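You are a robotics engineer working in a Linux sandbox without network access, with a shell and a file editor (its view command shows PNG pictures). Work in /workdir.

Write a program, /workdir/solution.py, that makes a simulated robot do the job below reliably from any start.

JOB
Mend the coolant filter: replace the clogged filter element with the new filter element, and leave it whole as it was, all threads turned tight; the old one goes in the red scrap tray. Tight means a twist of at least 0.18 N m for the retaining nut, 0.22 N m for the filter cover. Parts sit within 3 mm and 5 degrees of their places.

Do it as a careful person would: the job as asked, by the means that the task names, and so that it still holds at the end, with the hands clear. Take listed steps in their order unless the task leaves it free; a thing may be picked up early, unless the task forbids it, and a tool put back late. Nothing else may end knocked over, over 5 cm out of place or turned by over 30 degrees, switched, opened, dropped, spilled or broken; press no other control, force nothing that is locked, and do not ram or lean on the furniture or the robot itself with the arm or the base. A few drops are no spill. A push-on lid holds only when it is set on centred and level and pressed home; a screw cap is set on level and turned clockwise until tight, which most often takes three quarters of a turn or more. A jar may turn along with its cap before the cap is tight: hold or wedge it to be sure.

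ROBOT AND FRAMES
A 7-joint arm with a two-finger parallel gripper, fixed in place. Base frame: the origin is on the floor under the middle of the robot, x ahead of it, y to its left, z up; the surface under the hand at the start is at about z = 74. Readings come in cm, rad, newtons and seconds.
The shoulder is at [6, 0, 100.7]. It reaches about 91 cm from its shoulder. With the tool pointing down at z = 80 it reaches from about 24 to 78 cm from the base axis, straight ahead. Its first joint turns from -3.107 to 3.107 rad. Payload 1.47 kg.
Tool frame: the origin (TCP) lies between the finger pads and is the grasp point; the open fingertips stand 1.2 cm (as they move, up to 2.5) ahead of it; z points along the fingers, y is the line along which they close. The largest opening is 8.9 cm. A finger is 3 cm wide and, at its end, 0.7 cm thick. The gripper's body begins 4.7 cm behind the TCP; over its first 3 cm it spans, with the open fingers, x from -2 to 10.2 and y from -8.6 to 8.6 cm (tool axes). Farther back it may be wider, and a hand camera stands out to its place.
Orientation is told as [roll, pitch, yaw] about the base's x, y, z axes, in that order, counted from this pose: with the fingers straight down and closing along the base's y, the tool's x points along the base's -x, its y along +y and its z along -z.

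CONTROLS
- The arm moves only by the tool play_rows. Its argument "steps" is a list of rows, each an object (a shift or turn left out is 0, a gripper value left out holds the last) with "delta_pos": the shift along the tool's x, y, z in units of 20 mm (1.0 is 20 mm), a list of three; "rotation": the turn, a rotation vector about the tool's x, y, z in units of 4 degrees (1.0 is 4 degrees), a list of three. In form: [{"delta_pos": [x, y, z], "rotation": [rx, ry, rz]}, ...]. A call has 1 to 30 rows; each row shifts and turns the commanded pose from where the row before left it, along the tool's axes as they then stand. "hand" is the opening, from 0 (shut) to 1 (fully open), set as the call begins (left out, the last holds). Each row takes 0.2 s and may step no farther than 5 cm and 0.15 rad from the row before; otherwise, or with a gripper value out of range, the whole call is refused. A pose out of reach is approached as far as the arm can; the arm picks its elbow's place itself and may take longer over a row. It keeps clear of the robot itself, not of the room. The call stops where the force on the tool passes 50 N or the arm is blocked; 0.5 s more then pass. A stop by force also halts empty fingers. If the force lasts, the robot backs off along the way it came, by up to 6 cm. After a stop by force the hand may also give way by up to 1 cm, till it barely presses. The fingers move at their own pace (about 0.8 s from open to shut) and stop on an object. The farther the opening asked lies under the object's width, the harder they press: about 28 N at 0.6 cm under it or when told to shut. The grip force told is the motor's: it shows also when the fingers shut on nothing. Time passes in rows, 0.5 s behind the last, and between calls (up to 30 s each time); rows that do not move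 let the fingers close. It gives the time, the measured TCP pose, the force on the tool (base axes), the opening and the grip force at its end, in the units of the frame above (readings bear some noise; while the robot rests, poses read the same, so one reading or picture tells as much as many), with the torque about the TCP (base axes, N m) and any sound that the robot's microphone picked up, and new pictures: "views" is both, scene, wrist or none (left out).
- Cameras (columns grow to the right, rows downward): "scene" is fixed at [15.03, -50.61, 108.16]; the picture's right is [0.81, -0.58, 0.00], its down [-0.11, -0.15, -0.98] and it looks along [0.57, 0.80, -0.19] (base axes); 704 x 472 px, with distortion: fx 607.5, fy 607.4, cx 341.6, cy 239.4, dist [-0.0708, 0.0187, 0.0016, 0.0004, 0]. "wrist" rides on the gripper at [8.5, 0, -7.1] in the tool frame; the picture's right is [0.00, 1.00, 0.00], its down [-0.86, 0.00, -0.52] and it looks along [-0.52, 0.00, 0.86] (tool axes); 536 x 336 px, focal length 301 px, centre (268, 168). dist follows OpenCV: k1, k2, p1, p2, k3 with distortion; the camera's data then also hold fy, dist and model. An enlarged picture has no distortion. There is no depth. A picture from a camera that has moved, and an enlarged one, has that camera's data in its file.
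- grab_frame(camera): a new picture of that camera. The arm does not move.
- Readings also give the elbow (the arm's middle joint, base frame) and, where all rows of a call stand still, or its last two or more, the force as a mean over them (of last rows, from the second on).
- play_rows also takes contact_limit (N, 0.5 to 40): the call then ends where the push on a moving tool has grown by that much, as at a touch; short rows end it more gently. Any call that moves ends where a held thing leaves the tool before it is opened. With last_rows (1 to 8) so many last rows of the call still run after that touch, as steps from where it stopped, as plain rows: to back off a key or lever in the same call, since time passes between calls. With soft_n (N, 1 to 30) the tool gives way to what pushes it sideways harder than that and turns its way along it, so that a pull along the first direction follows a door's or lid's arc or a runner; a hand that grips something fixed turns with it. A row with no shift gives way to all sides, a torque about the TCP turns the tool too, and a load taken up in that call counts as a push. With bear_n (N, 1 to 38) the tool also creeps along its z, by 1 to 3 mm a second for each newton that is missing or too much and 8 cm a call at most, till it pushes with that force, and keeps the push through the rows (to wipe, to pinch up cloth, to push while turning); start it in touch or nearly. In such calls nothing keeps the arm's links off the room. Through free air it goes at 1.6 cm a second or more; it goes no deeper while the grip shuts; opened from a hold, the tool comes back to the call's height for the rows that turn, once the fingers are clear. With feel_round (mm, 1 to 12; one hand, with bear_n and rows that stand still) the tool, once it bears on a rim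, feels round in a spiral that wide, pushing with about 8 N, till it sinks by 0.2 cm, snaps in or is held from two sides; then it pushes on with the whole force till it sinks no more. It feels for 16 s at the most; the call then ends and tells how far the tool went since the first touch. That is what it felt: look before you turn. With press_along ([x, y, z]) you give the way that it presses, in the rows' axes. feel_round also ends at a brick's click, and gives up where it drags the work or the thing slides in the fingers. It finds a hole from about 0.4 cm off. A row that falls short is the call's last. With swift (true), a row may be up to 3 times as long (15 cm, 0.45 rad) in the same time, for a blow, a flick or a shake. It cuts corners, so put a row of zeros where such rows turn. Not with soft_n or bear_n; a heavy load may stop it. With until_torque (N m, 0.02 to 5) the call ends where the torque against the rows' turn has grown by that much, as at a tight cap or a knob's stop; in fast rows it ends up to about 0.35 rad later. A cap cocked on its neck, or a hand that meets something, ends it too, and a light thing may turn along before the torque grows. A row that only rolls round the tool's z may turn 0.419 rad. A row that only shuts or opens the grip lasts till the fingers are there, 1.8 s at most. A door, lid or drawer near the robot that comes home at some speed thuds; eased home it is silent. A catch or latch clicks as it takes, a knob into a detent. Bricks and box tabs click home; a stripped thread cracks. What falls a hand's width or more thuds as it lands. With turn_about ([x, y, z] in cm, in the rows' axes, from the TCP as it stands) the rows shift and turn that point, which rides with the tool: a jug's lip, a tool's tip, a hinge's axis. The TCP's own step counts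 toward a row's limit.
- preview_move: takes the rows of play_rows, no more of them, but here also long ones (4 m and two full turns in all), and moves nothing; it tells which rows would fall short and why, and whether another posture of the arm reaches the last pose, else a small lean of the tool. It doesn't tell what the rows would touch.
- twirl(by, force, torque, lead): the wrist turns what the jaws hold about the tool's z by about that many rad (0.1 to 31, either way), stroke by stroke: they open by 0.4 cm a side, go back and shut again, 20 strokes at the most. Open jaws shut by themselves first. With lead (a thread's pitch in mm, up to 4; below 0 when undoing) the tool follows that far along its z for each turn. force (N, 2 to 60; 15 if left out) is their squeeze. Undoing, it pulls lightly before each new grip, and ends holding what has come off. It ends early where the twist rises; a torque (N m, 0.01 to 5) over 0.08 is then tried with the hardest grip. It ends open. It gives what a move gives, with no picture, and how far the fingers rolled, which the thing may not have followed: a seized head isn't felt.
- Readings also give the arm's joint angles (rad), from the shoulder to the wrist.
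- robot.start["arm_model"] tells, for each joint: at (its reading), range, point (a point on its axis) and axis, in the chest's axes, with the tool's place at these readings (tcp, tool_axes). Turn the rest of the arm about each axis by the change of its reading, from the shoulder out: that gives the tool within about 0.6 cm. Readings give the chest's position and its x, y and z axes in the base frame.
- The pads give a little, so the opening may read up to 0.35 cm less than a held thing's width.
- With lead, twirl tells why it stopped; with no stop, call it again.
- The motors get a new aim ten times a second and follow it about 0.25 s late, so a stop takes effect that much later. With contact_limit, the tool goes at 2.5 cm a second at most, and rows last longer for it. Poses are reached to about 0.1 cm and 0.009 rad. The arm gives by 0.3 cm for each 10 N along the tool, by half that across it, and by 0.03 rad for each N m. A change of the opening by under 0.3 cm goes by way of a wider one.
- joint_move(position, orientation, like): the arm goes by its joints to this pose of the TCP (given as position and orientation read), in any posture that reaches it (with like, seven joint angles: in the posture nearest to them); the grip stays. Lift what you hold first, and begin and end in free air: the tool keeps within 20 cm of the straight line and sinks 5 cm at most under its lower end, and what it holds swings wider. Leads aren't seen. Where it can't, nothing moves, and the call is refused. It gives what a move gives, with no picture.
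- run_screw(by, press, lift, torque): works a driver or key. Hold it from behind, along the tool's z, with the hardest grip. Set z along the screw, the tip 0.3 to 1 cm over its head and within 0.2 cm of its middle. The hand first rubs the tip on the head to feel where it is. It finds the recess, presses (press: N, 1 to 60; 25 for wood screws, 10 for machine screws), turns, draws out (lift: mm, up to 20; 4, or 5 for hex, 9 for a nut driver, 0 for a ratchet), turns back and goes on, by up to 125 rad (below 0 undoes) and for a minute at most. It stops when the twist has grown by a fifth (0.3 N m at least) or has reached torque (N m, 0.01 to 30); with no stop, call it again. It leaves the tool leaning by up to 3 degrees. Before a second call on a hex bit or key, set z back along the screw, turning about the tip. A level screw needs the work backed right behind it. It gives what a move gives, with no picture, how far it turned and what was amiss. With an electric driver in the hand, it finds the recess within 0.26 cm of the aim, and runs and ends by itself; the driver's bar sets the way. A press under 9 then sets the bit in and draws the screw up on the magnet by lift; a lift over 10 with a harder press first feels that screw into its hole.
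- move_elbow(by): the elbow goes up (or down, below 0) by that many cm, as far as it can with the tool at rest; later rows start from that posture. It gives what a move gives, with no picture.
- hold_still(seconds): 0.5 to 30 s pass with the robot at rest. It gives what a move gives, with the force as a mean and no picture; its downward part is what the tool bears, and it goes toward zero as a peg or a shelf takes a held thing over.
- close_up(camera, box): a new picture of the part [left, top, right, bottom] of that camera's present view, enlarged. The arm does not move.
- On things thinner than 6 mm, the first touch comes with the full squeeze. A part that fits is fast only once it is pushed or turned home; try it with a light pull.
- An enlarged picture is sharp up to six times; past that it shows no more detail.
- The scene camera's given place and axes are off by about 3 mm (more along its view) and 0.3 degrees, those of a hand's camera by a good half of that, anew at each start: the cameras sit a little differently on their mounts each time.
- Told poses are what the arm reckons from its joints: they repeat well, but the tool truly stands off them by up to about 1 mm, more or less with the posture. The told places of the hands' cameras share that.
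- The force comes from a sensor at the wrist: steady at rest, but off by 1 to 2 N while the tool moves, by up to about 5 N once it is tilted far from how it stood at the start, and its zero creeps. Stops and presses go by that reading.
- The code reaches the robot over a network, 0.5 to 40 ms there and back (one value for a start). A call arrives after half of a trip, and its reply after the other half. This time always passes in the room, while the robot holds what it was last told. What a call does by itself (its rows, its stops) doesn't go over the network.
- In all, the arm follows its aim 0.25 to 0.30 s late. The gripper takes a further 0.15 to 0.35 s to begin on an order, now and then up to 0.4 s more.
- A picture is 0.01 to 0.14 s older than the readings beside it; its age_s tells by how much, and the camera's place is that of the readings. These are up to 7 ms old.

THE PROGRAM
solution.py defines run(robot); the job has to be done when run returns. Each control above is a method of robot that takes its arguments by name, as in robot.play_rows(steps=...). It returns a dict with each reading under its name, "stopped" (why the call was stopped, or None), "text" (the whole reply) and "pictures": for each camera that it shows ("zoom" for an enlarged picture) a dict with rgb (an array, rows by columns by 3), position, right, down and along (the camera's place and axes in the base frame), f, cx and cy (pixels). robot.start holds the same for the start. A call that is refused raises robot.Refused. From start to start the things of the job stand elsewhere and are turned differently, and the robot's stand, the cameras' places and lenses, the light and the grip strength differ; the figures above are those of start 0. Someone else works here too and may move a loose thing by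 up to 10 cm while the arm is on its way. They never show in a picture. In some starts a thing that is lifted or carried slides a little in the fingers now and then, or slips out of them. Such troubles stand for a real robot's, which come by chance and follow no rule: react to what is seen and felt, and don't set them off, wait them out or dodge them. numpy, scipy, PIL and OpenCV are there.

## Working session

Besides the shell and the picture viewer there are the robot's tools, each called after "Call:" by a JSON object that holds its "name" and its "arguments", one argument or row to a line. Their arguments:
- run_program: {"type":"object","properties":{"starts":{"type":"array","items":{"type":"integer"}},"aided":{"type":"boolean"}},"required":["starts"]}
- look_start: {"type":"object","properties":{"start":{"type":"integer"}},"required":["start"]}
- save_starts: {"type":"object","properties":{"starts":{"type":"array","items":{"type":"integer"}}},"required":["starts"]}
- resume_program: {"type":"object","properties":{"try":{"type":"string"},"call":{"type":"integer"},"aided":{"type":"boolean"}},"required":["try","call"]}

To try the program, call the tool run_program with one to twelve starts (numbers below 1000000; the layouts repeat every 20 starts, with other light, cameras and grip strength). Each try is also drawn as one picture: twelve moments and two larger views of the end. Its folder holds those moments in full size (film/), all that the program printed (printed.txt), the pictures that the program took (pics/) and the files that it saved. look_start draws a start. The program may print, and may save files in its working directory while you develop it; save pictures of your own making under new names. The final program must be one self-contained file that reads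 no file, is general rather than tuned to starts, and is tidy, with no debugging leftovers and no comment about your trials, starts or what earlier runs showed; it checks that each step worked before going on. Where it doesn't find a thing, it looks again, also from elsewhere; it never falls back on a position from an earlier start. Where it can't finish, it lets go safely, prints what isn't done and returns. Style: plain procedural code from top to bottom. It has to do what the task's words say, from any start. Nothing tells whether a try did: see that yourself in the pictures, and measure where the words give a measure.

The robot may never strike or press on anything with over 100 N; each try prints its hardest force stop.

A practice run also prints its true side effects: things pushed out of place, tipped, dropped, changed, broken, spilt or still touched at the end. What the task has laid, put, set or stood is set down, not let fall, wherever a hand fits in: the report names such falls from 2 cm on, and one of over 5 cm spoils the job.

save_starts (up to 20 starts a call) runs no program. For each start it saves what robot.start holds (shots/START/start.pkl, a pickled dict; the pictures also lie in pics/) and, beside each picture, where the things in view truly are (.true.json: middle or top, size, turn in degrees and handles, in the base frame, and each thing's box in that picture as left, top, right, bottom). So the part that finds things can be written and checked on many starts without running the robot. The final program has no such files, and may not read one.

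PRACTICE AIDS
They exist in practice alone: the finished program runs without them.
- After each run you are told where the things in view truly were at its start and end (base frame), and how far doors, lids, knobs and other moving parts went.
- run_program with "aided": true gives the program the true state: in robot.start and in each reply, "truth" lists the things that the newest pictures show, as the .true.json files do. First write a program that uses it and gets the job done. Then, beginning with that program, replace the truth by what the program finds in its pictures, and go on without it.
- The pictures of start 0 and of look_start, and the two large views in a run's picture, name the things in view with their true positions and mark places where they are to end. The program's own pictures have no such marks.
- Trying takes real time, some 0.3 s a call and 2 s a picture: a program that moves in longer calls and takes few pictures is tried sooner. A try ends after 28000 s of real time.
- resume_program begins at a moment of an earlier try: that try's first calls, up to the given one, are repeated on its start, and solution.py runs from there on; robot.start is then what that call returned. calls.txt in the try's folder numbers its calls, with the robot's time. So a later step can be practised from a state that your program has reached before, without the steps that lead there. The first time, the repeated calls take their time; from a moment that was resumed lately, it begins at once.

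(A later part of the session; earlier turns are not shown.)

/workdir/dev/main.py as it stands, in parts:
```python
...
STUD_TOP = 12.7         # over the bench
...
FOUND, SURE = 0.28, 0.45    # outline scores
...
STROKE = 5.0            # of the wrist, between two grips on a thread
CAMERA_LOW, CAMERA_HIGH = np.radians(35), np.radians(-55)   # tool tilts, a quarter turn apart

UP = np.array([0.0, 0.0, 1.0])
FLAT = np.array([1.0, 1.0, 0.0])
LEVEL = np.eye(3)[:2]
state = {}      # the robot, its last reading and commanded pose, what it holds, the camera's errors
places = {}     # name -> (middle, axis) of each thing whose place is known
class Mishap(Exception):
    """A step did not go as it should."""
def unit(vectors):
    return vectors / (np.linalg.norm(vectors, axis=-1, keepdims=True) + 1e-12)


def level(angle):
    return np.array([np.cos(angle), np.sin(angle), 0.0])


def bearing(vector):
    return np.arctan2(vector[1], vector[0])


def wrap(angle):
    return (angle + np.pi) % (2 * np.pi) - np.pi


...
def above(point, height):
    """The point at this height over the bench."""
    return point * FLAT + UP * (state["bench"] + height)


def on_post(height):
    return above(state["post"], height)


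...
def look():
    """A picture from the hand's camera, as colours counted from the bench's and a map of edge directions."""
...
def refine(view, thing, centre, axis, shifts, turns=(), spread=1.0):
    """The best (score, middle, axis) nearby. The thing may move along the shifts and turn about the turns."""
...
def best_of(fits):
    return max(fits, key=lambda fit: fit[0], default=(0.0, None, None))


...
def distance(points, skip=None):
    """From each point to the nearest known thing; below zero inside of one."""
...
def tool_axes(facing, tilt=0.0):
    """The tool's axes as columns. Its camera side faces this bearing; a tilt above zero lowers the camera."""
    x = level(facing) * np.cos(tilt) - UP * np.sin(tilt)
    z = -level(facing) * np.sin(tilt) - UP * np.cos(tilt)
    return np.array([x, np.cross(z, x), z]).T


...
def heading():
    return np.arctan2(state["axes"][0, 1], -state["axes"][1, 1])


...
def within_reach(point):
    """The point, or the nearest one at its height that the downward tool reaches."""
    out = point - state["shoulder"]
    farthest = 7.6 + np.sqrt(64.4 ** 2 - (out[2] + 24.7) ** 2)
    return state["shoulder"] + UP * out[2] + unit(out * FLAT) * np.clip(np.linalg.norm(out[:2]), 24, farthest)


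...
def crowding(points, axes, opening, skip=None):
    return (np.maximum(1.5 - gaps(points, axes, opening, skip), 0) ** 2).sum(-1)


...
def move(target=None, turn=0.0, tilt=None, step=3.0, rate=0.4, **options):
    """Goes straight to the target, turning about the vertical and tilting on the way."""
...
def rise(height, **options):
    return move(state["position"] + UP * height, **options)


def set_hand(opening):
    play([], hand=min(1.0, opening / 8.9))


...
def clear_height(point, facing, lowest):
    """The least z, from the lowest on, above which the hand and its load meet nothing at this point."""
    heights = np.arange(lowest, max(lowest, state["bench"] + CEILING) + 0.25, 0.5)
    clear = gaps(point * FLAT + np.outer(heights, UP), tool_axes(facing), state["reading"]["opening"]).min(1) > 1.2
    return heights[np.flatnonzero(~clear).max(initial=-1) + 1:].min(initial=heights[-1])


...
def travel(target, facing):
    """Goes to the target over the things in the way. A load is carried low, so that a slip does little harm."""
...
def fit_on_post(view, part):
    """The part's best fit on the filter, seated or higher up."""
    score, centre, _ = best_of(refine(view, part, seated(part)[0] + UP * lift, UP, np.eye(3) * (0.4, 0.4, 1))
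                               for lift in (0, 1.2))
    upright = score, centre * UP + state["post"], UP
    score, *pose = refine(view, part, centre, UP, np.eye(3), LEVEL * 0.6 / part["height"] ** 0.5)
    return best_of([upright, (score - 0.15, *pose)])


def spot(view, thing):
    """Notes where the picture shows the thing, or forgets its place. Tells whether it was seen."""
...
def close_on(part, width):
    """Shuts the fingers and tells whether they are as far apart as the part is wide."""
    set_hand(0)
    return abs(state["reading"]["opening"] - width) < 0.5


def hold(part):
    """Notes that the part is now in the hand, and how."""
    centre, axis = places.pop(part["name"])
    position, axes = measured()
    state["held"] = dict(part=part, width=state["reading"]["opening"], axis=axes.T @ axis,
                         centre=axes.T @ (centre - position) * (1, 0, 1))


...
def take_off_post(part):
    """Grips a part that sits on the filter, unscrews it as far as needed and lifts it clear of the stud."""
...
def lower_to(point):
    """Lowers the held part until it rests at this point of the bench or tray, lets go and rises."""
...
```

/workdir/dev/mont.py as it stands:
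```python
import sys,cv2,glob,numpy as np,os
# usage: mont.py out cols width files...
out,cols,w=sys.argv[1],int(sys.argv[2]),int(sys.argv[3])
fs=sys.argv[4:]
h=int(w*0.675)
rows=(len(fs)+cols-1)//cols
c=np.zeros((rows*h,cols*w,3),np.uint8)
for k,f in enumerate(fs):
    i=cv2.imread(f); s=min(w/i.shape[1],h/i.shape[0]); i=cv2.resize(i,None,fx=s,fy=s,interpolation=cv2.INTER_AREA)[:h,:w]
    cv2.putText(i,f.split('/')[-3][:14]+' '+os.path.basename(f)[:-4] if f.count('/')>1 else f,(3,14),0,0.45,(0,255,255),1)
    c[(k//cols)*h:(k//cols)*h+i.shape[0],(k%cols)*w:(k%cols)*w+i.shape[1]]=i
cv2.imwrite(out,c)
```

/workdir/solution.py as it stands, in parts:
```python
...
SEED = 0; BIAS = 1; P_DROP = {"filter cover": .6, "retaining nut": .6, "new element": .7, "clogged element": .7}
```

```bash
cd /workdir; sed -n 740,1133p dev/main.py
```

```text
        return top + UP * part["grip"], top[2]
    depth = min(1.1, part["radius"] - 0.55)
    top = centre[2] + part["radius"] + abs(axis[2]) * part["height"] / 2
    return centre + shift * axis + UP * (fingertips(2 * part["radius"]) - depth), top


def choose_grip(part, attempt):
    """The (facing, shift, width) with most room for the hand. Later attempts are varied."""
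    centre, axis = places[part["name"]]
    across, grips = 2 * part["radius"], []
    if abs(axis[2]) > 0.98:
        grips = [(facing_for(wrist, centre), 0, across) for wrist in np.arange(-2.5, 2.6, 0.1)]
    for facing in (bearing(axis), bearing(-axis)) if not grips else ():
        grips += [(facing, shift * (part["height"] - 1.8), across) for shift in (0, -0.25, 0.25)]
        if part["height"] < 8 and abs(axis[2]) < 0.2:
            grips.append((facing + np.pi / 2, 0, part["height"]))
    wanted = -STROKE / 2 if "thread" in part else present_wrist()
    costs = [crowding(grip_point(part, shift)[0], tool_axes(facing), min(8.9, width + 2.4), part)
             + 0.05 * abs(wrist_at(facing, centre) - wanted) + 0.1 * abs(shift) + 0.5 * (width != across)
             + 3 * max(abs(wrist_at(facing, centre)) - WRIST_LIMIT, 0) for facing, shift, width in grips]
    return grips[np.argmin(costs + state["random"].uniform(0, 0.5 * max(attempt - 1, 0), len(grips)))]


def reach_for(part, attempt):
    """Brings the open fingers around a loose part, looking again on the way down.

    Returns the width to be gripped, or None if the part is no longer where and how it was.
    """
    centre, axis = places[part["name"]]
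    facing, shift, width = choose_grip(part, attempt)
    point, top = grip_point(part, shift)
    opening = min(8.9, width + 2.4)
    set_hand(opening)
    travel(point + UP * 9, facing_for(np.clip(wrist_at(facing, point), -WRIST_LIMIT, WRIST_LIMIT), point))
    for height in (top + fingertips(opening) + 0.8 - point[2], 0, None):
        if not spot(look(), part):
            return None
        seen, seen_axis = places[part["name"]]
        if np.linalg.norm(seen - centre) > 1.5 or abs(seen_axis @ axis) < 0.9:
            return None
        if height is None:
            return width
        point = grip_point(part, shift * np.sign(seen_axis @ axis))[0]
        turn = 0 if abs(axis[2]) > 0.7 else wrap(4 * (bearing(seen_axis) - heading())) / 4
        wrist = present_wrist()
        move(point * FLAT + state["position"] * UP, turn=np.clip(turn, wrist - WRIST_LIMIT, wrist + WRIST_LIMIT))
        if move(point + UP * height, step=0.5, contact_limit=2.5) and state["position"][2] > point[2] + 0.6:
            return None


def is_screwed_on():
    """Pulls lightly at what the fingers hold. A part that comes along stays lifted."""
    before = state["reading"]
    rise(0.45)
    pull = before["force"][2] - state["reading"]["force"][2]
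    risen = state["reading"]["position"][2] - before["position"][2]
    holds = pull > 2.5 and risen < 0.35
    if holds:
        rise(-0.45)
    return holds


def stroke(part, angle, **options):
    """Turns a threaded part, following its thread; above zero undoes it."""
    return move(state["position"] + UP * part["pitch"] * angle / (2 * np.pi), turn=angle, **options)


def regrip(part, wrist):
    """Opens a little, centres on the post, winds the wrist and grips again."""
    set_hand(2 * part["radius"] + 1.4)
    centred = state["position"] * UP + state["post"]
    if np.linalg.norm(centred - state["position"]) > 0.04:
        move(centred)
    wind_wrist(wrist)
    state["idle twist"] = state["reading"]["ft_torque"][2]
    if not close_on(part, 2 * part["radius"]):
        places.pop(part["name"], None)
        raise Mishap(f"the {part['name']} is not between the fingers")


def take_off_post(part):
    """Grips a part that sits on the filter, unscrews it as far as needed and lifts it clear of the stud."""
    point = grip_point(part)[0]
    set_hand(2 * part["radius"] + 1.8)
    travel(point + UP * 5, facing_for(-STROKE / 2, point))
    if move(point, step=0.5, contact_limit=4):
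        places.pop(part["name"])
        raise Mishap(f"the fingers do not get around the {part['name']}")
    for _ in range(14):
        regrip(part, STROKE / 2 if "thread" in part else -STROKE / 2)
        if "thread" not in part:
            break
        stroke(part, STROKE)
        if not is_screwed_on():
            break
    else:
        raise Mishap(f"the {part['name']} does not come off")
    places[part["name"]] = state["position"] - UP * (part["grip"] + part["height"] / 2), UP
    hold(part)
    if move(on_post(STUD_TOP + 1.5 + part["height"] + part["grip"]), step=0.5, contact_limit=10):
        state["held"] = None
        raise Mishap(f"the {part['name']} sticks on the filter")


def pick(part):
    """Takes the part from above, wherever and however it is."""
    for attempt in range(8):
        if state["held"]:
            return
        if part["name"] not in places:
            find(part)
        centre, axis = places[part["name"]]
        if is_on_post(centre) and axis[2] > 0.995:
            return take_off_post(part)
        width = reach_for(part, attempt)
        if width and close_on(part, width):
            if part is NUT and abs(places[part["name"]][1][2]) > 0.7:
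                flange_up = state["reading"]["opening"] > 2.8
                places[part["name"]] = places[part["name"]][0], -UP if flange_up else UP
            hold(part)
            rise(3, step=1.0)
            return
        if width:
            set_hand(width + 2.4)
            places.pop(part["name"])
        rise(6)
    raise Mishap(f"the {part['name']} cannot be gripped")


def lower_to(point):
    """Lowers the held part until it rests at this point of the bench or tray, lets go and rises."""
    held = state["held"]
    axis = state["axes"] @ held["axis"]
    centre = resting(held["part"], point, axis)
    goal = centre - state["axes"] @ held["centre"]
    move(goal + UP * 3)
    if not move(goal - UP * 2.5, step=0.2, contact_limit=3):
        raise Mishap(f"the {held['part']['name']} does not come to rest")
    state["held"] = None
    places[held["part"]["name"]] = centre, axis
    set_hand(held["width"] + 2)
    rise(9)


def hover(point, height, facing=None):
    """Carries the held part to this height over its resting place at the point."""
    held = state["held"]
    goal = resting(held["part"], point, state["axes"] @ held["axis"]) + UP * held["centre"][2]
    travel(goal + UP * height, best_facing(goal, held["width"] + 2) if facing is None else facing)


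def put(point, facing=None):
    """Carries the held part to this point and sets it down as it hangs."""
    hover(point, 3, facing)
    lower_to(point)


def turning_place(part):
    """A bare spot and a facing at which hand and arm have room for both slanting grips."""
    held, state["held"] = state["held"], None
    spots = state["spots"]
    options = []
    for facing in np.arange(0, 2 * np.pi, np.pi / 8):
        cost = 0.5 * np.maximum(8 - state["room"], 0) + 0.5 * np.maximum(8 - distance(spots + UP), 0)
        cost += 0.02 * np.linalg.norm(spots - on_post(0), axis=1)
        for tilt in (CAMERA_LOW, 0, CAMERA_HIGH):
            axes = tool_axes(facing, tilt)
            cost += crowding(spots + UP * 3, axes, 2 * part["radius"] + 3)
            stretch = np.linalg.norm(spots + UP * 3 - 25 * axes[:, 2] - state["shoulder"], axis=1)
            cost += 0.1 * np.maximum(np.abs(stretch - 48) - 10, 0)
        options += [(cost[k] + 0.2 * abs(wrist_at(facing, spots[k])), spots[k], facing) for k in np.argsort(cost)[:2]]
    state["held"] = held
    for _, point, facing in sorted(options, key=lambda option: option[0]):
        roll = present_wrist() - wrist_at(facing, point)
        poses = [(state["position"], tool_axes(heading() + roll * k)) for k in (1 / 3, 2 / 3, 1)]
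        poses += [(point + UP * height, tool_axes(facing, tilt)) for height, tilt in (
            (14, 0), (14, CAMERA_LOW), (4, CAMERA_LOW), (14, CAMERA_LOW), (14, CAMERA_HIGH), (4, CAMERA_HIGH))]
        if "would fall short" not in state["robot"].preview_move(steps=rows_to(poses)[0]):
            return point, facing
    raise Mishap(f"no room to stand the {part['name']} up")


def quarter_turn(part):
    """Stands the held part up if it lies, or lays it down if it is upside down, by a slanting grip."""
    held = state["held"]
    lying = abs(held["axis"][2]) < 0.7
    first, second = (CAMERA_LOW, CAMERA_HIGH) if lying else (CAMERA_HIGH, CAMERA_LOW)
    point, facing = turning_place(part)
    if not is_two_ended(part) and held["axis"][0] < 0:
        held["axis"] = -held["axis"]
    put(point, facing + bearing(held["axis"]) if lying else facing)
    travel(above(point, max(10, part["height"] + 4)), facing)
    expected = places[part["name"]][1]
    if not spot(look(), part) or abs(places[part["name"]][1] @ expected) < 0.9:
        return
    centre, axis = places[part["name"]]
    axis = axis * np.sign(axis @ expected)
    places[part["name"]] = centre, axis
    facing = bearing(axis) if lying else facing
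    grip = centre - tool_axes(facing, first) @ part["aslant"]
    grip[2] = max(grip[2], state["bench"] + 2.9)
    set_hand(2 * part["radius"] + 2.2)
    move(above(grip, 14), turn=wrap(facing - heading()), tilt=first)
    move(grip + UP * 5)
    move(grip, step=0.3, contact_limit=3)
    if not close_on(part, 2 * part["radius"]):
        raise Mishap(f"the slanting grip missed the {part['name']}")
    hold(part)
    swept = np.linalg.norm(part["aslant"]) + np.hypot(part["height"] / 2, part["radius"])
    move(above(grip, swept + 2), step=1.5)
    move(above(point, swept + 2), tilt=second)
    lower_to(point)
    move(above(state["position"], 16), tilt=0)


def take_upright(part):
    for _ in range(5):
        pick(part)
        axis = state["held"]["axis"]
        if (-axis[2] if is_two_ended(part) else abs(axis[2])) > 0.7:
            return
        quarter_turn(part)
    raise Mishap(f"the {part['name']} cannot be stood up")


# ---------------------------------------------------------------- the steps of the job

def park(part):
    """Stands the part on a free spot of the bench."""
    take_upright(part)
    put(free_spot())
    if not spot(look(), part) or places[part["name"]][1][2] < 0.98:
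        raise Mishap(f"the {part['name']} does not stand where it was put")


def scrap(part):
    """Sets the part down in the middle of the scrap tray."""
    pick(part)
    for _ in range(3):
        hover(places[TRAY["name"]][0], 6)
        if not spot(look(), TRAY):
            find(TRAY)
        elif is_over(TRAY, state["position"], 2):
            break
    put(places[TRAY["name"]][0])
    view = look()
    if not spot(view, part) or not is_over(TRAY, places[part["name"]][0], 1):
        raise Mishap(f"the {part['name']} is not in the tray")


def bring_over_post(part):
    """Holds the part upright over the stud and checks that it sits true in the fingers."""
    take_upright(part)
    point = on_post(STUD_TOP + 2 + part["height"] + part["grip"])
    travel(point, facing_for(-STROKE / 2 if "thread" in part else np.clip(present_wrist(), -2.5, 2.5), point))
    position, axes = measured()
    view = look()
    middles = [position - UP * (part["grip"] + part["height"] / 2 + slid) for slid in (0, 0.8)]
    straight = best_of(refine(view, part, middle, UP, [axes[:, 0] * 0.1, UP * 0.7]) for middle in middles)[0]
    score, centre, axis = best_of(refine(view, part, middle, UP, [axes[:, 0] * 0.6, UP * 0.7], axes[:, 1] * 0.08)
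                                  for middle in middles)
    off = (centre - axis * part["height"] / 2 - position) @ axes[:, 0]
    if score > max(0.33, straight + 0.1) and abs(off) > 0.6:
        raise Mishap(f"the {part['name']} sits askew in the fingers")


def check_seated(part, tolerance):
    """Lets go of a fitted part and feels whether its top is at the right height."""
    state["held"] = None
    set_hand(2 * part["radius"] + 2)
    top = part["seat"] + part["height"]
    off = feel_top(top) - top
    places[part["name"]] = seated(part)[0] + UP * off, UP
    if abs(off) > tolerance:
        raise Mishap(f"the {part['name']} is not down on its seat")


def slide_on(part):
    """Guides the element down the post onto its seat."""
    bring_over_post(part)
    home = on_post(part["seat"] + part["height"] + part["grip"])
    for _ in range(3):
        stuck = move(state["position"] * FLAT + UP * (home[2] + 5), step=0.2, contact_limit=10, soft_n=1)
        if not stuck:
            move(state["position"] * FLAT + UP * (home[2] - 0.6), step=0.3, contact_limit=5, soft_n=1)
            break
        play([], bear_n=6, feel_round=4)
    if state["position"][2] > home[2] + 2:
        raise Mishap(f"the {part['name']} does not go down the post")
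    check_seated(part, 0.3)


def start_thread(part):
    """Sets the held part on its thread and turns until a light pull shows that the thread has taken."""
    home = on_post(part["seat"] + part["height"] + part["grip"])
    for attempt in range(3):
        wind_wrist(-STROKE / 2)
        if not move(state["position"] * FLAT + UP * (home[2] - 0.3), step=0.2, contact_limit=5, soft_n=1):
            raise Mishap(f"the {part['name']} does not meet its thread")
        if attempt:
            play([], bear_n=6, feel_round=3)
        rise(-0.15)
        stroke(part, -STROKE, rate=0.17, until_torque=0.15)
        rise(0.1)
        if is_screwed_on():
            return
    raise Mishap(f"the {part['name']}'s thread does not take")


def pull_tight(part):
    """Turns on in small steps, reading the twist. Tells whether it came up to what is wanted."""
    twists = []
    for _ in range(24):
        move(turn=-0.04)
        twists.append(state["reading"]["ft_torque"][2] - state["idle twist"])
        if twists[-1] > part["twist"]:
            return True
        if len(twists) > 5 and max(twists[-4:]) < 0.07:
            return False
    return max(twists) > 0.8 * part["twist"]    # the fingers slip round at this twist


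def screw_on(part):
    """Screws the part down stroke by stroke and pulls it tight."""
    bring_over_post(part)
    start_thread(part)
    state["held"] = None
    home = on_post(part["seat"] + part["height"] + part["grip"])
    set_hand(2 * part["radius"] + 1.4)
    move(home + UP * (part["thread"] - part["pitch"]))
    for _ in range(14):
        regrip(part, -STROKE / 2)
        if stroke(part, -STROKE, rate=0.17, until_torque=0.1):
            regrip(part, min(state["reading"]["joint angles"][6], 1.5))
            if pull_tight(part):
                return check_seated(part, 0.25)
    raise Mishap(f"the {part['name']} does not come tight")


def get_clear():
    """After a mishap: opens empty fingers, lifts the hand clear and turns it straight down."""
    if not state["held"]:
        set_hand(state["reading"]["opening"] + 2)
    height = state["position"][2] - state["bench"]
    rise(max(2, 16 - height, 25 - height if "post" in state and is_on_post(state["position"]) else 0), step=1.0)
    move(tilt=0)


def persist(step, *parts):
    """Does a step, and does it again after a mishap; a part that would not go on is set down for a new grip."""
    for attempt in range(9):
        try:
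            if attempt:
                get_clear()
                if state["held"] and step in (slide_on, screw_on):
                    park(*parts)
            return step(*parts)
        except Mishap as mishap:
            last = mishap
    raise last


def withdraw():
    """Sets down whatever is still held and takes the hand away from the work."""
    get_clear()
    if state["held"]:
        put(free_spot())
    move(above(state["position"], CEILING))
    set_hand(8.9)


def run(robot):
    state.clear()
    state.update(robot=robot, reading=robot.start, held=None, tilt=0.0, bench=ROUGH_BENCH,
                 random=np.random.default_rng(0),
                 shoulder=np.array(robot.start["chest position"]) + (6, 0, 0))
    state["position"], state["axes"] = measured()
    steps = [("find the things", survey),
             ("take the cover off", park, COVER),
             ("take the nut off", park, NUT),
             ("put the clogged element in the scrap tray", scrap, OLD),
             ("fit the new element", slide_on, NEW),
             ("screw the nut tight", screw_on, NUT),
             ("screw the cover tight", screw_on, COVER)]
    try:
        while steps:
            persist(*steps[0][1:])
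            steps.pop(0)
    except (Mishap, robot.Refused) as trouble:
        print(f"Stopped: {trouble}. Not done: {'; '.join(step[0] for step in steps)}.")
    try:
        withdraw()
    except (Mishap, robot.Refused) as trouble:
        print(f"The hand could not be withdrawn: {trouble}.")
```

```bash
cd /workdir; cat dev/tail.py dev/drop.py dev/lg.sh; ls runs | tail -20
```

```text
# ================= development only
import functools, pickle, time as _time, traceback as _tb
_log = open("log.txt", "w")
def L(*a, out=False):
    s = " ".join(str(np.round(x, 2)) if isinstance(x, (float, np.ndarray, np.floating)) else str(x) for x in a)
    s = f"[{state['reading']['time']:.0f}] " + s
    _log.write(s + "\n"); _log.flush()
    if out: print(s)
def _short(x):
    if isinstance(x, dict) and "name" in x: return x["name"]
    if isinstance(x, dict) and "rgb" in x: return f"v{x.get('n')}"
    if isinstance(x, (tuple, list)): return "(" + ",".join(str(_short(y)) for y in x[:4]) + ")"
    if isinstance(x, (float, np.ndarray, np.floating)): return np.round(x, 2)
    return x
def _wrap(name, result=True):
    f = globals()[name]
    @functools.wraps(f)
    def g(*a, **k):
        if not result: L(">", name, *map(_short, a))
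        r = f(*a, **k)
        if result: L(" ", name, *map(_short, a), "=", _short(r))
        return r
    globals()[name] = g
for _n in "choose_grip fit_near fit_on_post spot feel_top free_spot close_on reach_for pull_tight turning_place".split(): _wrap(_n)
for _n in "survey park scrap slide_on screw_on find quarter_turn put get_clear bring_over_post start_thread".split(): _wrap(_n, False)
_look = look; _count = [0]
def look():
    v = _look(); v["n"] = _count[0]; _count[0] += 1
    return v
_play = play
def play(poses, **o):
    try: return _play(poses, **o)
    finally:
        r = state["reading"]
        L("     play", len(poses), o or "", "->", *r["position"], "F", *r["force"], "Tz", r["ft_torque"][2], "op", r["opening"], "j", np.array(r["joint angles"]), (r["stopped"] or "")[:40], r.get("sound", ""))
_init = Mishap.__init__
def _minit(self, m):
    _init(self, m); L("MISHAP", m, out=True)
Mishap.__init__ = _minit
_reach = reach_for
def reach_for(part, attempt):
    before = places[part["name"]]; r = _reach(part, attempt)
    if not r: L("reach failed", part["name"], "dz", state["position"][2] - before[0][2], "was", _short(before), "now", _short(places.get(part["name"], "-")), out=True)
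    return r
_best = best_of
_run = run
_survey = survey
def survey():
    _survey(); L("survey", state["bench"], state["post"], state["camera"], {k: _short(v) for k, v in places.items()})
    pickle.dump({k: state[k] for k in ("bench", "post", "camera", "cast", "spots", "room", "shoulder")} | {"places": places}, open("state.pkl", "wb"))
_refine = refine
def refine(view, thing, centre, axis, shifts, turns=(), spread=1.0):
    r = _refine(view, thing, centre, axis, shifts, turns, spread)
    if state["held"] and state["held"]["part"] is thing:
        p, A = measured(); L("  inhand", thing["name"], r[0], A.T @ (r[1] - p), A.T @ r[2])
    return r
_tp = take_posture
def take_posture(point, wrist):
    try: return _tp(point, wrist)
    finally:
        r = state["reading"]
        L("     play J", point, "->", *r["position"], "F", *r["force"], "Tz", r["ft_torque"][2], "op", r["opening"], "j", np.array(r["joint angles"]), (r["stopped"] or "")[:40], r.get("sound", ""))
_search = search
def search(view, thing, stances):
    r = _search(view, thing, stances)
    L("  search", f"v{view['n']}", thing["name"], _short(best_of(r)))
    return r

# ================= development only: drops on purpose
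_rng = None; _drops = {}; _step = [None]
_persist = persist
def persist(step, *parts):
    _step[0] = step.__name__
    return _persist(step, *parts)
_play2 = play
def play(poses, **o):
    global _rng
    if _rng is None: _rng = np.random.default_rng(int(state["robot"].start["pictures"]["wrist"]["rgb"].sum()) + SEED)
    held = state["held"]
    if held and len(poses) >= 6 and not o:
        key = (_step[0], held["part"]["name"])
        if key not in _drops and _rng.random() < P_DROP.get(held["part"]["name"], 0):
            _drops[key] = 1
            foot = np.array([p[2] - held["centre"][2] - held["part"]["height"] / 2 - state["bench"] for p, _ in poses])
            k = _rng.choice(len(poses), p=np.abs(foot) ** BIAS / (np.abs(foot) ** BIAS).sum())
            k = max(0, k - 2)
            if k: _play2(poses[:k])
            L("DROP", key[1], "foot", foot[min(k + 2, len(foot) - 1)], poses[min(k + 2, len(foot) - 1)][0] - on_post(0), out=True)
            state["held"] = None
            _play2(poses[k:k + 4], hand=min(1, (held["width"] + 0.8) / 8.9))
            if len(poses) > k + 4: _play2(poses[k + 4:k + 6])
            _play2([(state["position"] + UP * 3, state["axes"])])
            raise Mishap(f"the {held['part']['name']} slipped out of the fingers")
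    return _play2(poses, **o)
#!/bin/bash
# lg.sh run from to : the log between two robot times
awk -v a=$2 -v b=$3 '{t=substr($1,2)+0; if (t>=a && t<=b) print}' runs/$1/log.txt | grep -v "fit_on_post\|  spot \|play 0 {'hand': 0\.[1-9]\|play 0 {'hand': 1" | sed -E 's/ Tz -?[0-9.]+//; s/\{.hand.: [0-9.]+\}/H/; s/: the force on the tool//; s/stopped in row/st/; s/contact_limit/cl/; s/  +/ /g' | if [ -z "$4" ]; then sed -E 's/ j \[[^]]*\]//'; else cat; fi | cut -c1-170
026_start23
026_start24
026_start26
026_start27
026_start28
026_start29
027_start22
027_start26
027_start28
027_start7
028_start30
028_start31
028_start32
028_start33
028_start34
028_start35
028_start36
028_start37
028_start38
028_start39
```

```bash
cd /workdir; cp dev/main.py dev/main_028.py; grep -n "DROP\|MISHAP" runs/028_start38/log.txt | head -12; grep "survey" runs/028_start38/log.txt | tail -1 | cut -c1-700; grep -n "DROP\|MISHAP" runs/028_start39/log.txt | head -8;  grep -n "DROP\|MISHAP" runs/028_start30/log.txt | head -8;  grep -n "DROP\|MISHAP" runs/028_start33/log.txt | head -8
```

```text
79:[110] DROP filter cover foot 10.37 [ 2.5  -6.07 20.23]
83:[113] MISHAP the filter cover slipped out of the fingers
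133:[159] MISHAP the slanting grip missed the filter cover
176:[202] MISHAP the slanting grip missed the filter cover
222:[246] MISHAP the slanting grip missed the filter cover
265:[292] MISHAP the slanting grip missed the filter cover
308:[336] MISHAP the slanting grip missed the filter cover
351:[380] MISHAP the slanting grip missed the filter cover
394:[423] MISHAP the slanting grip missed the filter cover
437:[470] MISHAP the slanting grip missed the filter cover
[42] survey 74.03 [57.    4.97  0.  ] [-0.03 -0.03  0.06  0.    0.    0.  ] {'filter': '([57.    4.97 74.63],[-0.  1.  0.])', 'filter cover': '([57.    4.97 83.53],[0. 0. 1.])', 'retaining nut': '([57.    4.97 86.13],[0. 0. 1.])', 'clogged element': '([57.    4.97 81.63],[0. 0. 1.])', 'leaflet': '([75.96 -3.86 74.13],[ 0.04 -1.    0.  ])', 'scrap tray': '([58.33 32.76 77.53],[-0.  1.  0.])', 'new element': '([ 49.63 -13.24  77.63],[0. 0. 1.])'}
78:[108] DROP filter cover foot 14.31 [-0.23 -4.43 24.16]
82:[111] MISHAP the filter cover slipped out of the fingers
98:[128] MISHAP the arm was held up
102:[130] MISHAP the arm was held up
111:[135] MISHAP the arm was held up
115:[138] MISHAP the arm was held up
124:[143] MISHAP the arm was held up
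128:[146] MISHAP the arm was held up
146:[215] DROP retaining nut foot 11.5 [-3.16 -3.86 14.49]
150:[218] MISHAP the retaining nut slipped out of the fingers
247:[289] MISHAP the retaining nut cannot be gripped
350:[401] DROP clogged element foot 7.16 [-4.49  4.96 13.55]
354:[404] MISHAP the clogged element slipped out of the fingers
430:[473] DROP new element foot 9.05 [ 5.5   1.55 15.4 ]
434:[477] MISHAP the new element slipped out of the fingers
683:[740] MISHAP the new element cannot be gripped
167:[241] DROP clogged element foot 9.15 [-3.76  4.16 15.61]
171:[245] MISHAP the clogged element slipped out of the fingers
335:[376] MISHAP the clogged element cannot be gripped
484:[491] MISHAP the clogged element cannot be gripped
738:[680] MISHAP the clogged element cannot be gripped
1002:[872] MISHAP the clogged element cannot be gripped
1266:[1078] MISHAP the clogged element cannot be gripped
1530:[1273] MISHAP the clogged element cannot be gripped
```

```bash
cd /workdir; dev/lg.sh 028_start38 113 160 | cut -c1-150 | tail -32; echo; dev/lg.sh 028_start39 105 130 | cut -c1-170; ls runs/028_start39/pics | sed -n 8,14p
```

```text
[120] fit_near v8 filter cover [59.11 -7.97 76.93] [-0.14 0.99 0. ] = (0.6,[59.12 -7.97 76.93],[-0.14 0.99 0. ])
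[120] choose_grip filter cover 0 = (-1.43,0.0,5.8)
[127] play J [ 55.47 1.35 104.03] -> 55.46 1.31 104.06 F 0.2 0.1 0.1 op 8.19 
[129] play 9 -> 59.11 -8.01 86.88 F -0.4 0.4 0.3 op 8.19 
[129] fit_near v9 filter cover [59.11 -7.97 76.93] [-0.14 0.99 0. ] = (0.53,[59.19 -8.15 76.93],[ 0.14 -0.99 0. ])
[130] play 1 -> 59.19 -8.15 86.84 F 0.0 -0.1 0.1 op 8.19 
[133] play 10 {'cl': 2.5} -> 59.18 -8.14 82.08 F -0.3 0.1 0.5 op 8.19 
[133] fit_near v10 filter cover [59.19 -8.15 76.93] [ 0.14 -0.99 0. ] = (0.54,[59.16 -8.27 77.22],[ 0.15 -0.99 -0.01])
[134] play 1 -> 59.17 -8.32 82.11 F 0.0 0.3 0.3 op 8.19 
[136] play 8 {'cl': 2.5} -> 59.16 -8.27 78.12 F 0.0 0.7 0.3 op 8.19 
[136] fit_near v11 filter cover [59.16 -8.27 77.22] [ 0.15 -0.99 -0.01] = (0.34,[59.2 -8.24 77.24],[ 0.15 -0.99 -0.01])
[136] search v11 filter cover (0.34,[59.19 -8.14 76.93],[ 0.11 -0.99 0. ])
[136] reach_for filter cover 0 = 5.8
[139] play 0 H -> 59.16 -8.27 78.13 F -0.1 0.7 0.4 op 5.68 
[139] close_on filter cover 5.8 = True
[140] play 3 -> 59.08 -8.24 81.13 F -0.6 0.5 -1.3 op 5.68 
[140] > quarter_turn filter cover
[140] turning_place filter cover = ([44. 3.97 74.03],5.11)
[140] > put [44. 3.97 74.03] 5.11
[144] play 10 -> 43.99 3.94 80.83 F -0.2 0.5 -0.9 op 5.68 
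[144] play 1 -> 44.0 3.92 80.81 F -0.3 0.5 -0.8 op 5.68 
[148] play 28 {'cl': 3} -> 44.04 3.94 78.14 F -0.1 0.5 -0.1 op 5.68 st 16 
[150] play 3 -> 44.01 3.98 87.14 F 0.0 0.3 0.5 op 7.68 
[151] play 1 -> 43.98 3.96 89.01 F -0.1 0.3 0.3 op 7.68 
[151] fit_near v12 filter cover [44. 3.97 76.93] [ 0.38 -0.92 -0.01] = (0.67,[44.01 4.01 76.93],[ 0.39 -0.92 0. ])
[154] play 5 -> 45.87 -0.25 88.02 F 0.3 1.2 -0.6 op 7.99 
[155] play 2 -> 45.87 -0.38 82.4 F 0.6 1.0 0.1 op 7.99 
[157] play 17 {'cl': 3} -> 45.93 -0.36 81.34 F 0.5 1.4 0.1 op 7.99 st 6 
[159] play 0 H -> 45.8 -0.31 81.32 F 0.2 1.3 -0.3 op 4.59 
[159] close_on filter cover 5.8 = False
[159] MISHAP the slanting grip missed the filter cover
[159] > get_clear

[108] play 19 {'cl': 10} -> 61.99 -5.02 98.11 F -0.2 -0.3 -1.2 op 5.8 
[108] free_spot = [ 61.01 -24. 73.99]
[108] > put [ 61.01 -24. 73.99]
[108] DROP filter cover foot 14.31 [-0.23 -4.43 24.16]
[109] play 4 H -> 61.74 -10.56 96.15 F 0.0 0.4 0.1 op 6.6 
[110] play 2 -> 61.63 -12.56 92.12 F 0.5 0.0 0.6 op 6.6 
[111] play 1 -> 61.62 -12.58 95.01 F -0.7 -0.1 -0.4 op 6.6 
[111] MISHAP the filter cover slipped out of the fingers
[111] > get_clear
[114] play 2 -> 61.58 -12.58 97.02 F -0.1 0.4 0.0 op 8.6 
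[114] play 1 -> 61.59 -12.59 97.0 F -0.1 0.4 -0.1 op 8.6 
[114] > park filter cover
[114] > find filter cover
[118] play 7 -> 57.01 -5.99 104.05 F 0.3 -0.2 0.2 op 8.87 
[118] search v8 filter cover (0.3,[ 65.65 -10.8 76.89],[-0.03 -1. 0. ])
[118] fit_near v8 filter cover [ 65.65 -10.8 76.89] [-0.03 -1. 0. ] = (0.28,[ 65.44 -10.63 77.49],[-0.02 -1. 0. ])
[118] choose_grip filter cover 0 = (-1.6,2.3,5.8)
[125] play J [ 57.05 -6.01 103.99] -> 57.06 -5.98 103.94 F 0.1 -0.2 0.2 op 8.19 
[128] MISHAP the arm was held up
[128] play 10 -> 65.91 -13.4 88.49 F -3.9 -1.1 21.5 op 8.25 
[128] > get_clear
[130] MISHAP the arm was held up
[130] play 2 -> 65.59 -13.13 88.8 F 0.3 0.0 0.0 op 8.87 
[130] > get_clear
006_wrist.png
011_wrist.json
011_wrist.png
015_wrist.json
015_wrist.png
020_wrist.json
020_wrist.png
```

```bash
cd /workdir; ls runs/028_start39/pics/*.png | sed -n 7,14p; python3 dev/mont.py dev/m.png 2 536 $(ls runs/028_start39/pics/*_wrist.png | sed -n 9,12p)
```

```text
runs/028_start39/pics/020_wrist.png
runs/028_start39/pics/023_wrist.png
runs/028_start39/pics/027_wrist.png
runs/028_start39/pics/032_wrist.png
runs/028_start39/pics/086_wrist.png
```

View /workdir/dev/m.png

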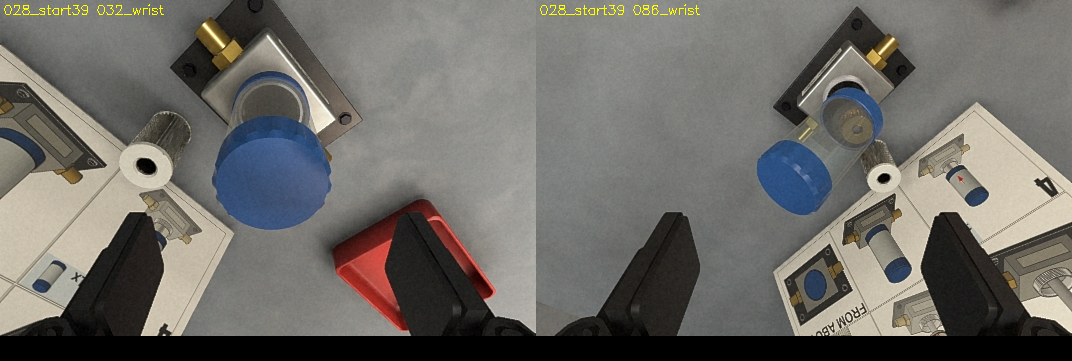

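```bash
cd /workdir; python3 - <<'EOF'
import re
s = open("dev/main.py").read()
def rep(a, b):
    global s
    assert s.count(a) == 1, (s.count(a), a)
    s = s.replace(a, b)

rep('''    """The part's best fit on the filter, seated or higher up."""''',
    '''    """The part's best fit on the filter: seated, higher up, or caught on the stud and leaning."""''')
rep('''    score, *pose = refine(view, part, centre, UP, np.eye(3), LEVEL * 0.6 / part["height"] ** 0.5)
    return best_of([upright''',
'''    leans = [unit(UP + 0.55 * level(angle)) for angle in np.arange(0, 6, 0.8)] if score < SURE else []
    poses = [(centre, UP)] + [(on_post(STUD_TOP - 2) + axis * part["height"] / 2, axis) for axis in leans]
    score, *pose = best_of(refine(view, part, *pose, np.eye(3), LEVEL * 0.6 / part["height"] ** 0.5) for pose in poses)
    return best_of([upright''')

rep('''state["reading"]["opening"]).min(1) > 1.2''', '''state["reading"]["opening"]).min(1) > 2.2''')

rep('''        for tilt in (CAMERA_LOW, 0, CAMERA_HIGH):
            axes = tool_axes(facing, tilt)
            cost += crowding(spots + UP * 3, axes, 2 * part["radius"] + 3)
            stretch = np.linalg.norm(spots + UP * 3 - 25 * axes[:, 2] - state["shoulder"], axis=1)
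''','''        cost += state["random"].uniform(0, 0.2, len(spots))
        for tilt, height in ((0, part["radius"]), (CAMERA_LOW, part["radius"]), (CAMERA_HIGH, part["height"] / 2)):
            axes = tool_axes(facing, tilt)
            grips = spots + UP * height - axes @ (part["aslant"] if tilt else (0, 0, 1))
            cost += crowding(grips, axes, 2 * part["radius"] + 3)
            stretch = np.linalg.norm(grips - 25 * axes[:, 2] - state["shoulder"], axis=1)
''')

rep('''    facing = bearing(axis) if lying else facing
    grip = centre - tool_axes(facing, first) @ part["aslant"]
    grip[2] = max(grip[2], state["bench"] + 2.9)
    set_hand(2 * part["radius"] + 2.2)
    move(above(grip, 14), turn=wrap(facing - heading()), tilt=first)
    move(grip + UP * 5)
    move(grip, step=0.3, contact_limit=3)
    if not close_on(part, 2 * part["radius"]):
        raise Mishap(f"the slanting grip missed the {part['name']}")
    hold(part)
    swept = np.linalg.norm(part["aslant"]) + np.hypot(part["height"] / 2, part["radius"])
    move(above(grip, swept + 2), step=1.5)
''','''    grip_aslant(part, bearing(axis) if lying else facing, first, part["aslant"], 2 * part["radius"])
    swept = np.linalg.norm(part["aslant"]) + np.hypot(part["height"] / 2, part["radius"])
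    move(above(state["position"], swept + 2), step=1.5)
''')

rep('''def pick(part):
''','''def grip_aslant(part, facing, tilt, middle, width):
    """Grips a loose part with the tool tilted, so that its middle comes to this point of the tool frame."""
    grip = places[part["name"]][0] - tool_axes(facing, tilt) @ middle
    grip[2] = max(grip[2], state["bench"] + 2.9)
    set_hand(width + 2.2)
    move(above(grip, 14), turn=wrap(facing - heading()), tilt=tilt)
    move(grip + UP * 5)
    move(grip, step=0.3, contact_limit=3)
    if not close_on(part, width):
        places.pop(part["name"])
        raise Mishap(f"the slanting grip missed the {part['name']}")
    hold(part)


def draw_nearer(part):
    """Fetches a part that is too far away for a grip from above, with the tool stretched outward."""
    outward = bearing(places[part["name"]][0] - state["shoulder"])
    travel(within_reach(above(places[part["name"]][0], 18)) - 4 * level(outward), outward)
    if not spot(look(), part):
        return
    centre, axis = places[part["name"]]
    lying, ways = abs(axis[2]) < 0.7, 4 if part["height"] < 8 else 2
    facing = outward + lying * wrap(ways * (bearing(axis) - outward)) / ways
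    by_ends = lying and abs(level(facing) @ axis) < 0.5
    grip_aslant(part, facing, STRETCHED, (0, 0, 1.8), part["height"] if by_ends else 2 * part["radius"])
    rise(2, step=1.0)
    nearer = next((point for point in centre - np.outer(np.arange(16, 6, -1), level(outward))
                   if distance(point) > 7), centre - 6 * level(outward))
    move(state["position"] + nearer - centre, step=1.5)
    lower_to(nearer)
    move(within_reach(above(state["position"], 16)), tilt=0)


def pick(part):
''')
rep('''            return take_off_post(part)
        width =''','''            return take_off_post(part)
        if (centre - within_reach(centre)) @ unit(centre - state["shoulder"]) > 0.2:
            draw_nearer(part)
            continue
        width =''')
rep('''# tool tilts, a quarter turn apart
''','''# tool tilts, a quarter turn apart
STRETCHED = np.radians(-45)     # the tool's tilt for a long reach
''')
open("dev/main.py","w").write(s)
EOF
sed -i 's/bring_over_post start_thread"/bring_over_post start_thread draw_nearer"/' dev/tail.py
cat > dev/t7.py <<'EOF'
import sys, json, pickle, numpy as np, cv2
sys.path.insert(0, "/workdir/dev")
import main as M
from PIL import Image
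def load(run, n):
    st = pickle.load(open(f"/workdir/runs/{run}/state.pkl","rb")); M.places.clear(); M.places.update(st.pop("places")); M.state.update(st)
    j = json.load(open(f"/workdir/runs/{run}/pics/{n:03d}_wrist.json"))
    j["rgb"] = np.array(Image.open(f"/workdir/runs/{run}/pics/{n:03d}_wrist.png").convert("RGB"))
    class R:
        def grab_frame(self, camera): return {"pictures": {"wrist": j}}
    M.state["robot"] = R(); M.state["held"] = None
    return M.look()
if __name__ == "__main__":
    import time
    v = load("028_start39", 86); M.places.pop("filter cover")
    t=time.time(); print(M.fit_on_post(v, M.COVER), time.time()-t)
    print(M.spot(v, M.COVER), M.places["filter cover"])
EOF
cat runs/028_start39/pics/086_wrist.json | head -c 400; echo; python3 dev/t7.py
```

```text
{"position": [51.44, 0.46, 111.03], "right": [0.7581, 0.6521, 0.0019], "down": [0.5564, -0.6482, 0.5198], "along": [0.3403, -0.393, -0.8543], "f": 300.7, "cx": 268.0, "cy": 168.0, "age_s": 0.033}
(0.4619933801607622, array([60.3630999 , -7.66722543, 88.40633282]), array([-0.29365389, -0.53276523,  0.79368042])) 0.46213531494140625
True (array([60.3630999 , -7.66722543, 88.40633282]), array([-0.29365389, -0.53276523,  0.79368042]))
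```

```bash
cd /workdir; cat > dev/build.sh <<'EOF'
#!/bin/bash
# build.sh plain | log | drop SEED [P_DROP]
cd /workdir
case $1 in
 plain) cp dev/main.py solution.py;;
 log) cat dev/main.py dev/tail.py > solution.py;;
 drop) cat dev/main.py dev/tail.py dev/drop.py > solution.py
   echo "SEED = $2; BIAS = 1; P_DROP = ${3:-"{'filter cover':.6,'retaining nut':.6,'new element':.7,'clogged element':.7}"}" >> solution.py;;
esac
python3 -m py_compile solution.py && tail -1 solution.py
EOF
chmod +x dev/build.sh; dev/build.sh drop 0
```

```text
  File "solution.py", line 1262
    SEED = 0; BIAS = 1; P_DROP = 'filter cover':.6 SEED = 0; BIAS = 1; P_DROP = 'retaining nut':.6 SEED = 0; BIAS = 1; P_DROP = 'new element':.7 SEED = 0; BIAS = 1; P_DROP = 'clogged element':.7
                                               ^
SyntaxError: invalid syntax
```

Call:
{"name": "run_program", "arguments": {
  "starts": [30,33,38,39]
}}

```text
start 30: the program crashed; ended at 0 s after 0 calls; force stops 0; side effects: none; picture: runs/029_start30/film.png
truly, at the start (base frame, cm): filter element middle [59.9, 46.3, 77.6], turned 161.0 degrees; retaining nut middle [50.9, 43.8, 86.1], turned -45.0 degrees; filter cover middle [50.9, 43.8, 83.5], turned -45.0 degrees; clogged filter element middle [50.9, 43.8, 81.6], turned -45.0 degrees; red scrap tray top [31.8, 64.3, 74.4], turned -45.0 degrees
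truly, at the end (base frame, cm): filter element middle [59.9, 46.3, 77.6], turned 161.0 degrees; retaining nut middle [50.9, 43.8, 86.1], turned -45.0 degrees; filter cover middle [50.9, 43.8, 83.5], turned -45.0 degrees; clogged filter element middle [50.9, 43.8, 81.6], turned -45.0 degrees; red scrap tray top [31.8, 64.3, 74.4], turned -45.0 degrees
Traceback (most recent call last):
  File "solution.py", line 1262
    SEED = 0; BIAS = 1; P_DROP = 'filter cover':.6 SEED = 0; BIAS = 1; P_DROP = 'retaining nut':.6 SEED = 0; BIAS = 1; P_DROP = 'new element':.7 SEED = 0; BIAS = 1; P_DROP = 'clogged element':.7
                                               ^
SyntaxError: invalid syntax

start 33: the program crashed; ended at 0 s after 0 calls; force stops 0; side effects: none; picture: runs/029_start33/film.png
truly, at the start (base frame, cm): filter element middle [47.3, 24.8, 77.6], turned 84.0 degrees; retaining nut middle [54.4, 40.3, 86.1], turned -45.0 degrees; filter cover middle [54.4, 40.3, 83.5], turned -45.0 degrees; clogged filter element middle [54.4, 40.3, 81.6], turned -45.0 degrees; red scrap tray top [35.4, 60.8, 74.4], turned -45.0 degrees
truly, at the end (base frame, cm): filter element middle [47.3, 24.8, 77.6], turned 84.0 degrees; retaining nut middle [54.4, 40.3, 86.1], turned -45.0 degrees; filter cover middle [54.4, 40.3, 83.5], turned -45.0 degrees; clogged filter element middle [54.4, 40.3, 81.6], turned -45.0 degrees; red scrap tray top [35.4, 60.8, 74.4], turned -45.0 degrees
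Traceback (most recent call last):
  File "solution.py", line 1262
    SEED = 0; BIAS = 1; P_DROP = 'filter cover':.6 SEED = 0; BIAS = 1; P_DROP = 'retaining nut':.6 SEED = 0; BIAS = 1; P_DROP = 'new element':.7 SEED = 0; BIAS = 1; P_DROP = 'clogged element':.7
                                               ^
SyntaxError: invalid syntax

start 38: the program crashed; ended at 0 s after 0 calls; force stops 0; side effects: none; picture: runs/029_start38/film.png
truly, at the start (base frame, cm): filter element middle [49.5, -13.1, 77.6], turned 25.0 degrees; retaining nut middle [57.0, 5.0, 86.1], turned -90.0 degrees; filter cover middle [57.0, 5.0, 83.5], turned -90.0 degrees; clogged filter element middle [57.0, 5.0, 81.6], turned -90.0 degrees; red scrap tray top [58.0, 33.0, 74.4], turned -90.0 degrees
truly, at the end (base frame, cm): filter element middle [49.5, -13.1, 77.6], turned 25.0 degrees; retaining nut middle [57.0, 5.0, 86.1], turned -90.0 degrees; filter cover middle [57.0, 5.0, 83.5], turned -90.0 degrees; clogged filter element middle [57.0, 5.0, 81.6], turned -90.0 degrees; red scrap tray top [58.0, 33.0, 74.4], turned -90.0 degrees
Traceback (most recent call last):
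  File "solution.py", line 1262
    SEED = 0; BIAS = 1; P_DROP = 'filter cover':.6 SEED = 0; BIAS = 1; P_DROP = 'retaining nut':.6 SEED = 0; BIAS = 1; P_DROP = 'new element':.7 SEED = 0; BIAS = 1; P_DROP = 'clogged element':.7
                                               ^
SyntaxError: invalid syntax

start 39: the program crashed; ended at 0 s after 0 calls; force stops 0; side effects: none; picture: runs/029_start39/film.png
truly, at the start (base frame, cm): filter element middle [71.6, -8.6, 77.6], turned 18.0 degrees; retaining nut middle [62.0, -5.0, 86.1], turned -90.0 degrees; filter cover middle [62.0, -5.0, 83.5], turned -90.0 degrees; clogged filter element middle [62.0, -5.0, 81.6], turned -90.0 degrees; red scrap tray top [63.0, 23.0, 74.4], turned -90.0 degrees
truly, at the end (base frame, cm): filter element middle [71.6, -8.6, 77.6], turned 18.0 degrees; retaining nut middle [62.0, -5.0, 86.1], turned -90.0 degrees; filter cover middle [62.0, -5.0, 83.5], turned -90.0 degrees; clogged filter element middle [62.0, -5.0, 81.6], turned -90.0 degrees; red scrap tray top [63.0, 23.0, 74.4], turned -90.0 degrees
Traceback (most recent call last):
  File "solution.py", line 1262
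    SEED = 0; BIAS = 1; P_DROP = 'filter cover':.6 SEED = 0; BIAS = 1; P_DROP = 'retaining nut':.6 SEED = 0; BIAS = 1; P_DROP = 'new element':.7 SEED = 0; BIAS = 1; P_DROP = 'clogged element':.7
                                               ^
SyntaxError: invalid syntax
```

```bash
cd /workdir; cat > dev/build.sh <<'EOF'
#!/bin/bash
# build.sh plain | log | drop SEED [cover nut new old]
cd /workdir
case $1 in
 plain) cp dev/main.py solution.py;;
 log) cat dev/main.py dev/tail.py > solution.py;;
 drop) cat dev/main.py dev/tail.py dev/drop.py > solution.py
   echo "SEED = $2; BIAS = 1; P_DROP = dict(zip(('filter cover', 'retaining nut', 'new element', 'clogged element'), (${3:-.6}, ${4:-.6}, ${5:-.7}, ${6:-.7})))" >> solution.py;;
esac
python3 -m py_compile solution.py && tail -1 solution.py
EOF
dev/build.sh drop 0
```

```text
SEED = 0; BIAS = 1; P_DROP = dict(zip(('filter cover', 'retaining nut', 'new element', 'clogged element'), (.6, .6, .7, .7)))
```

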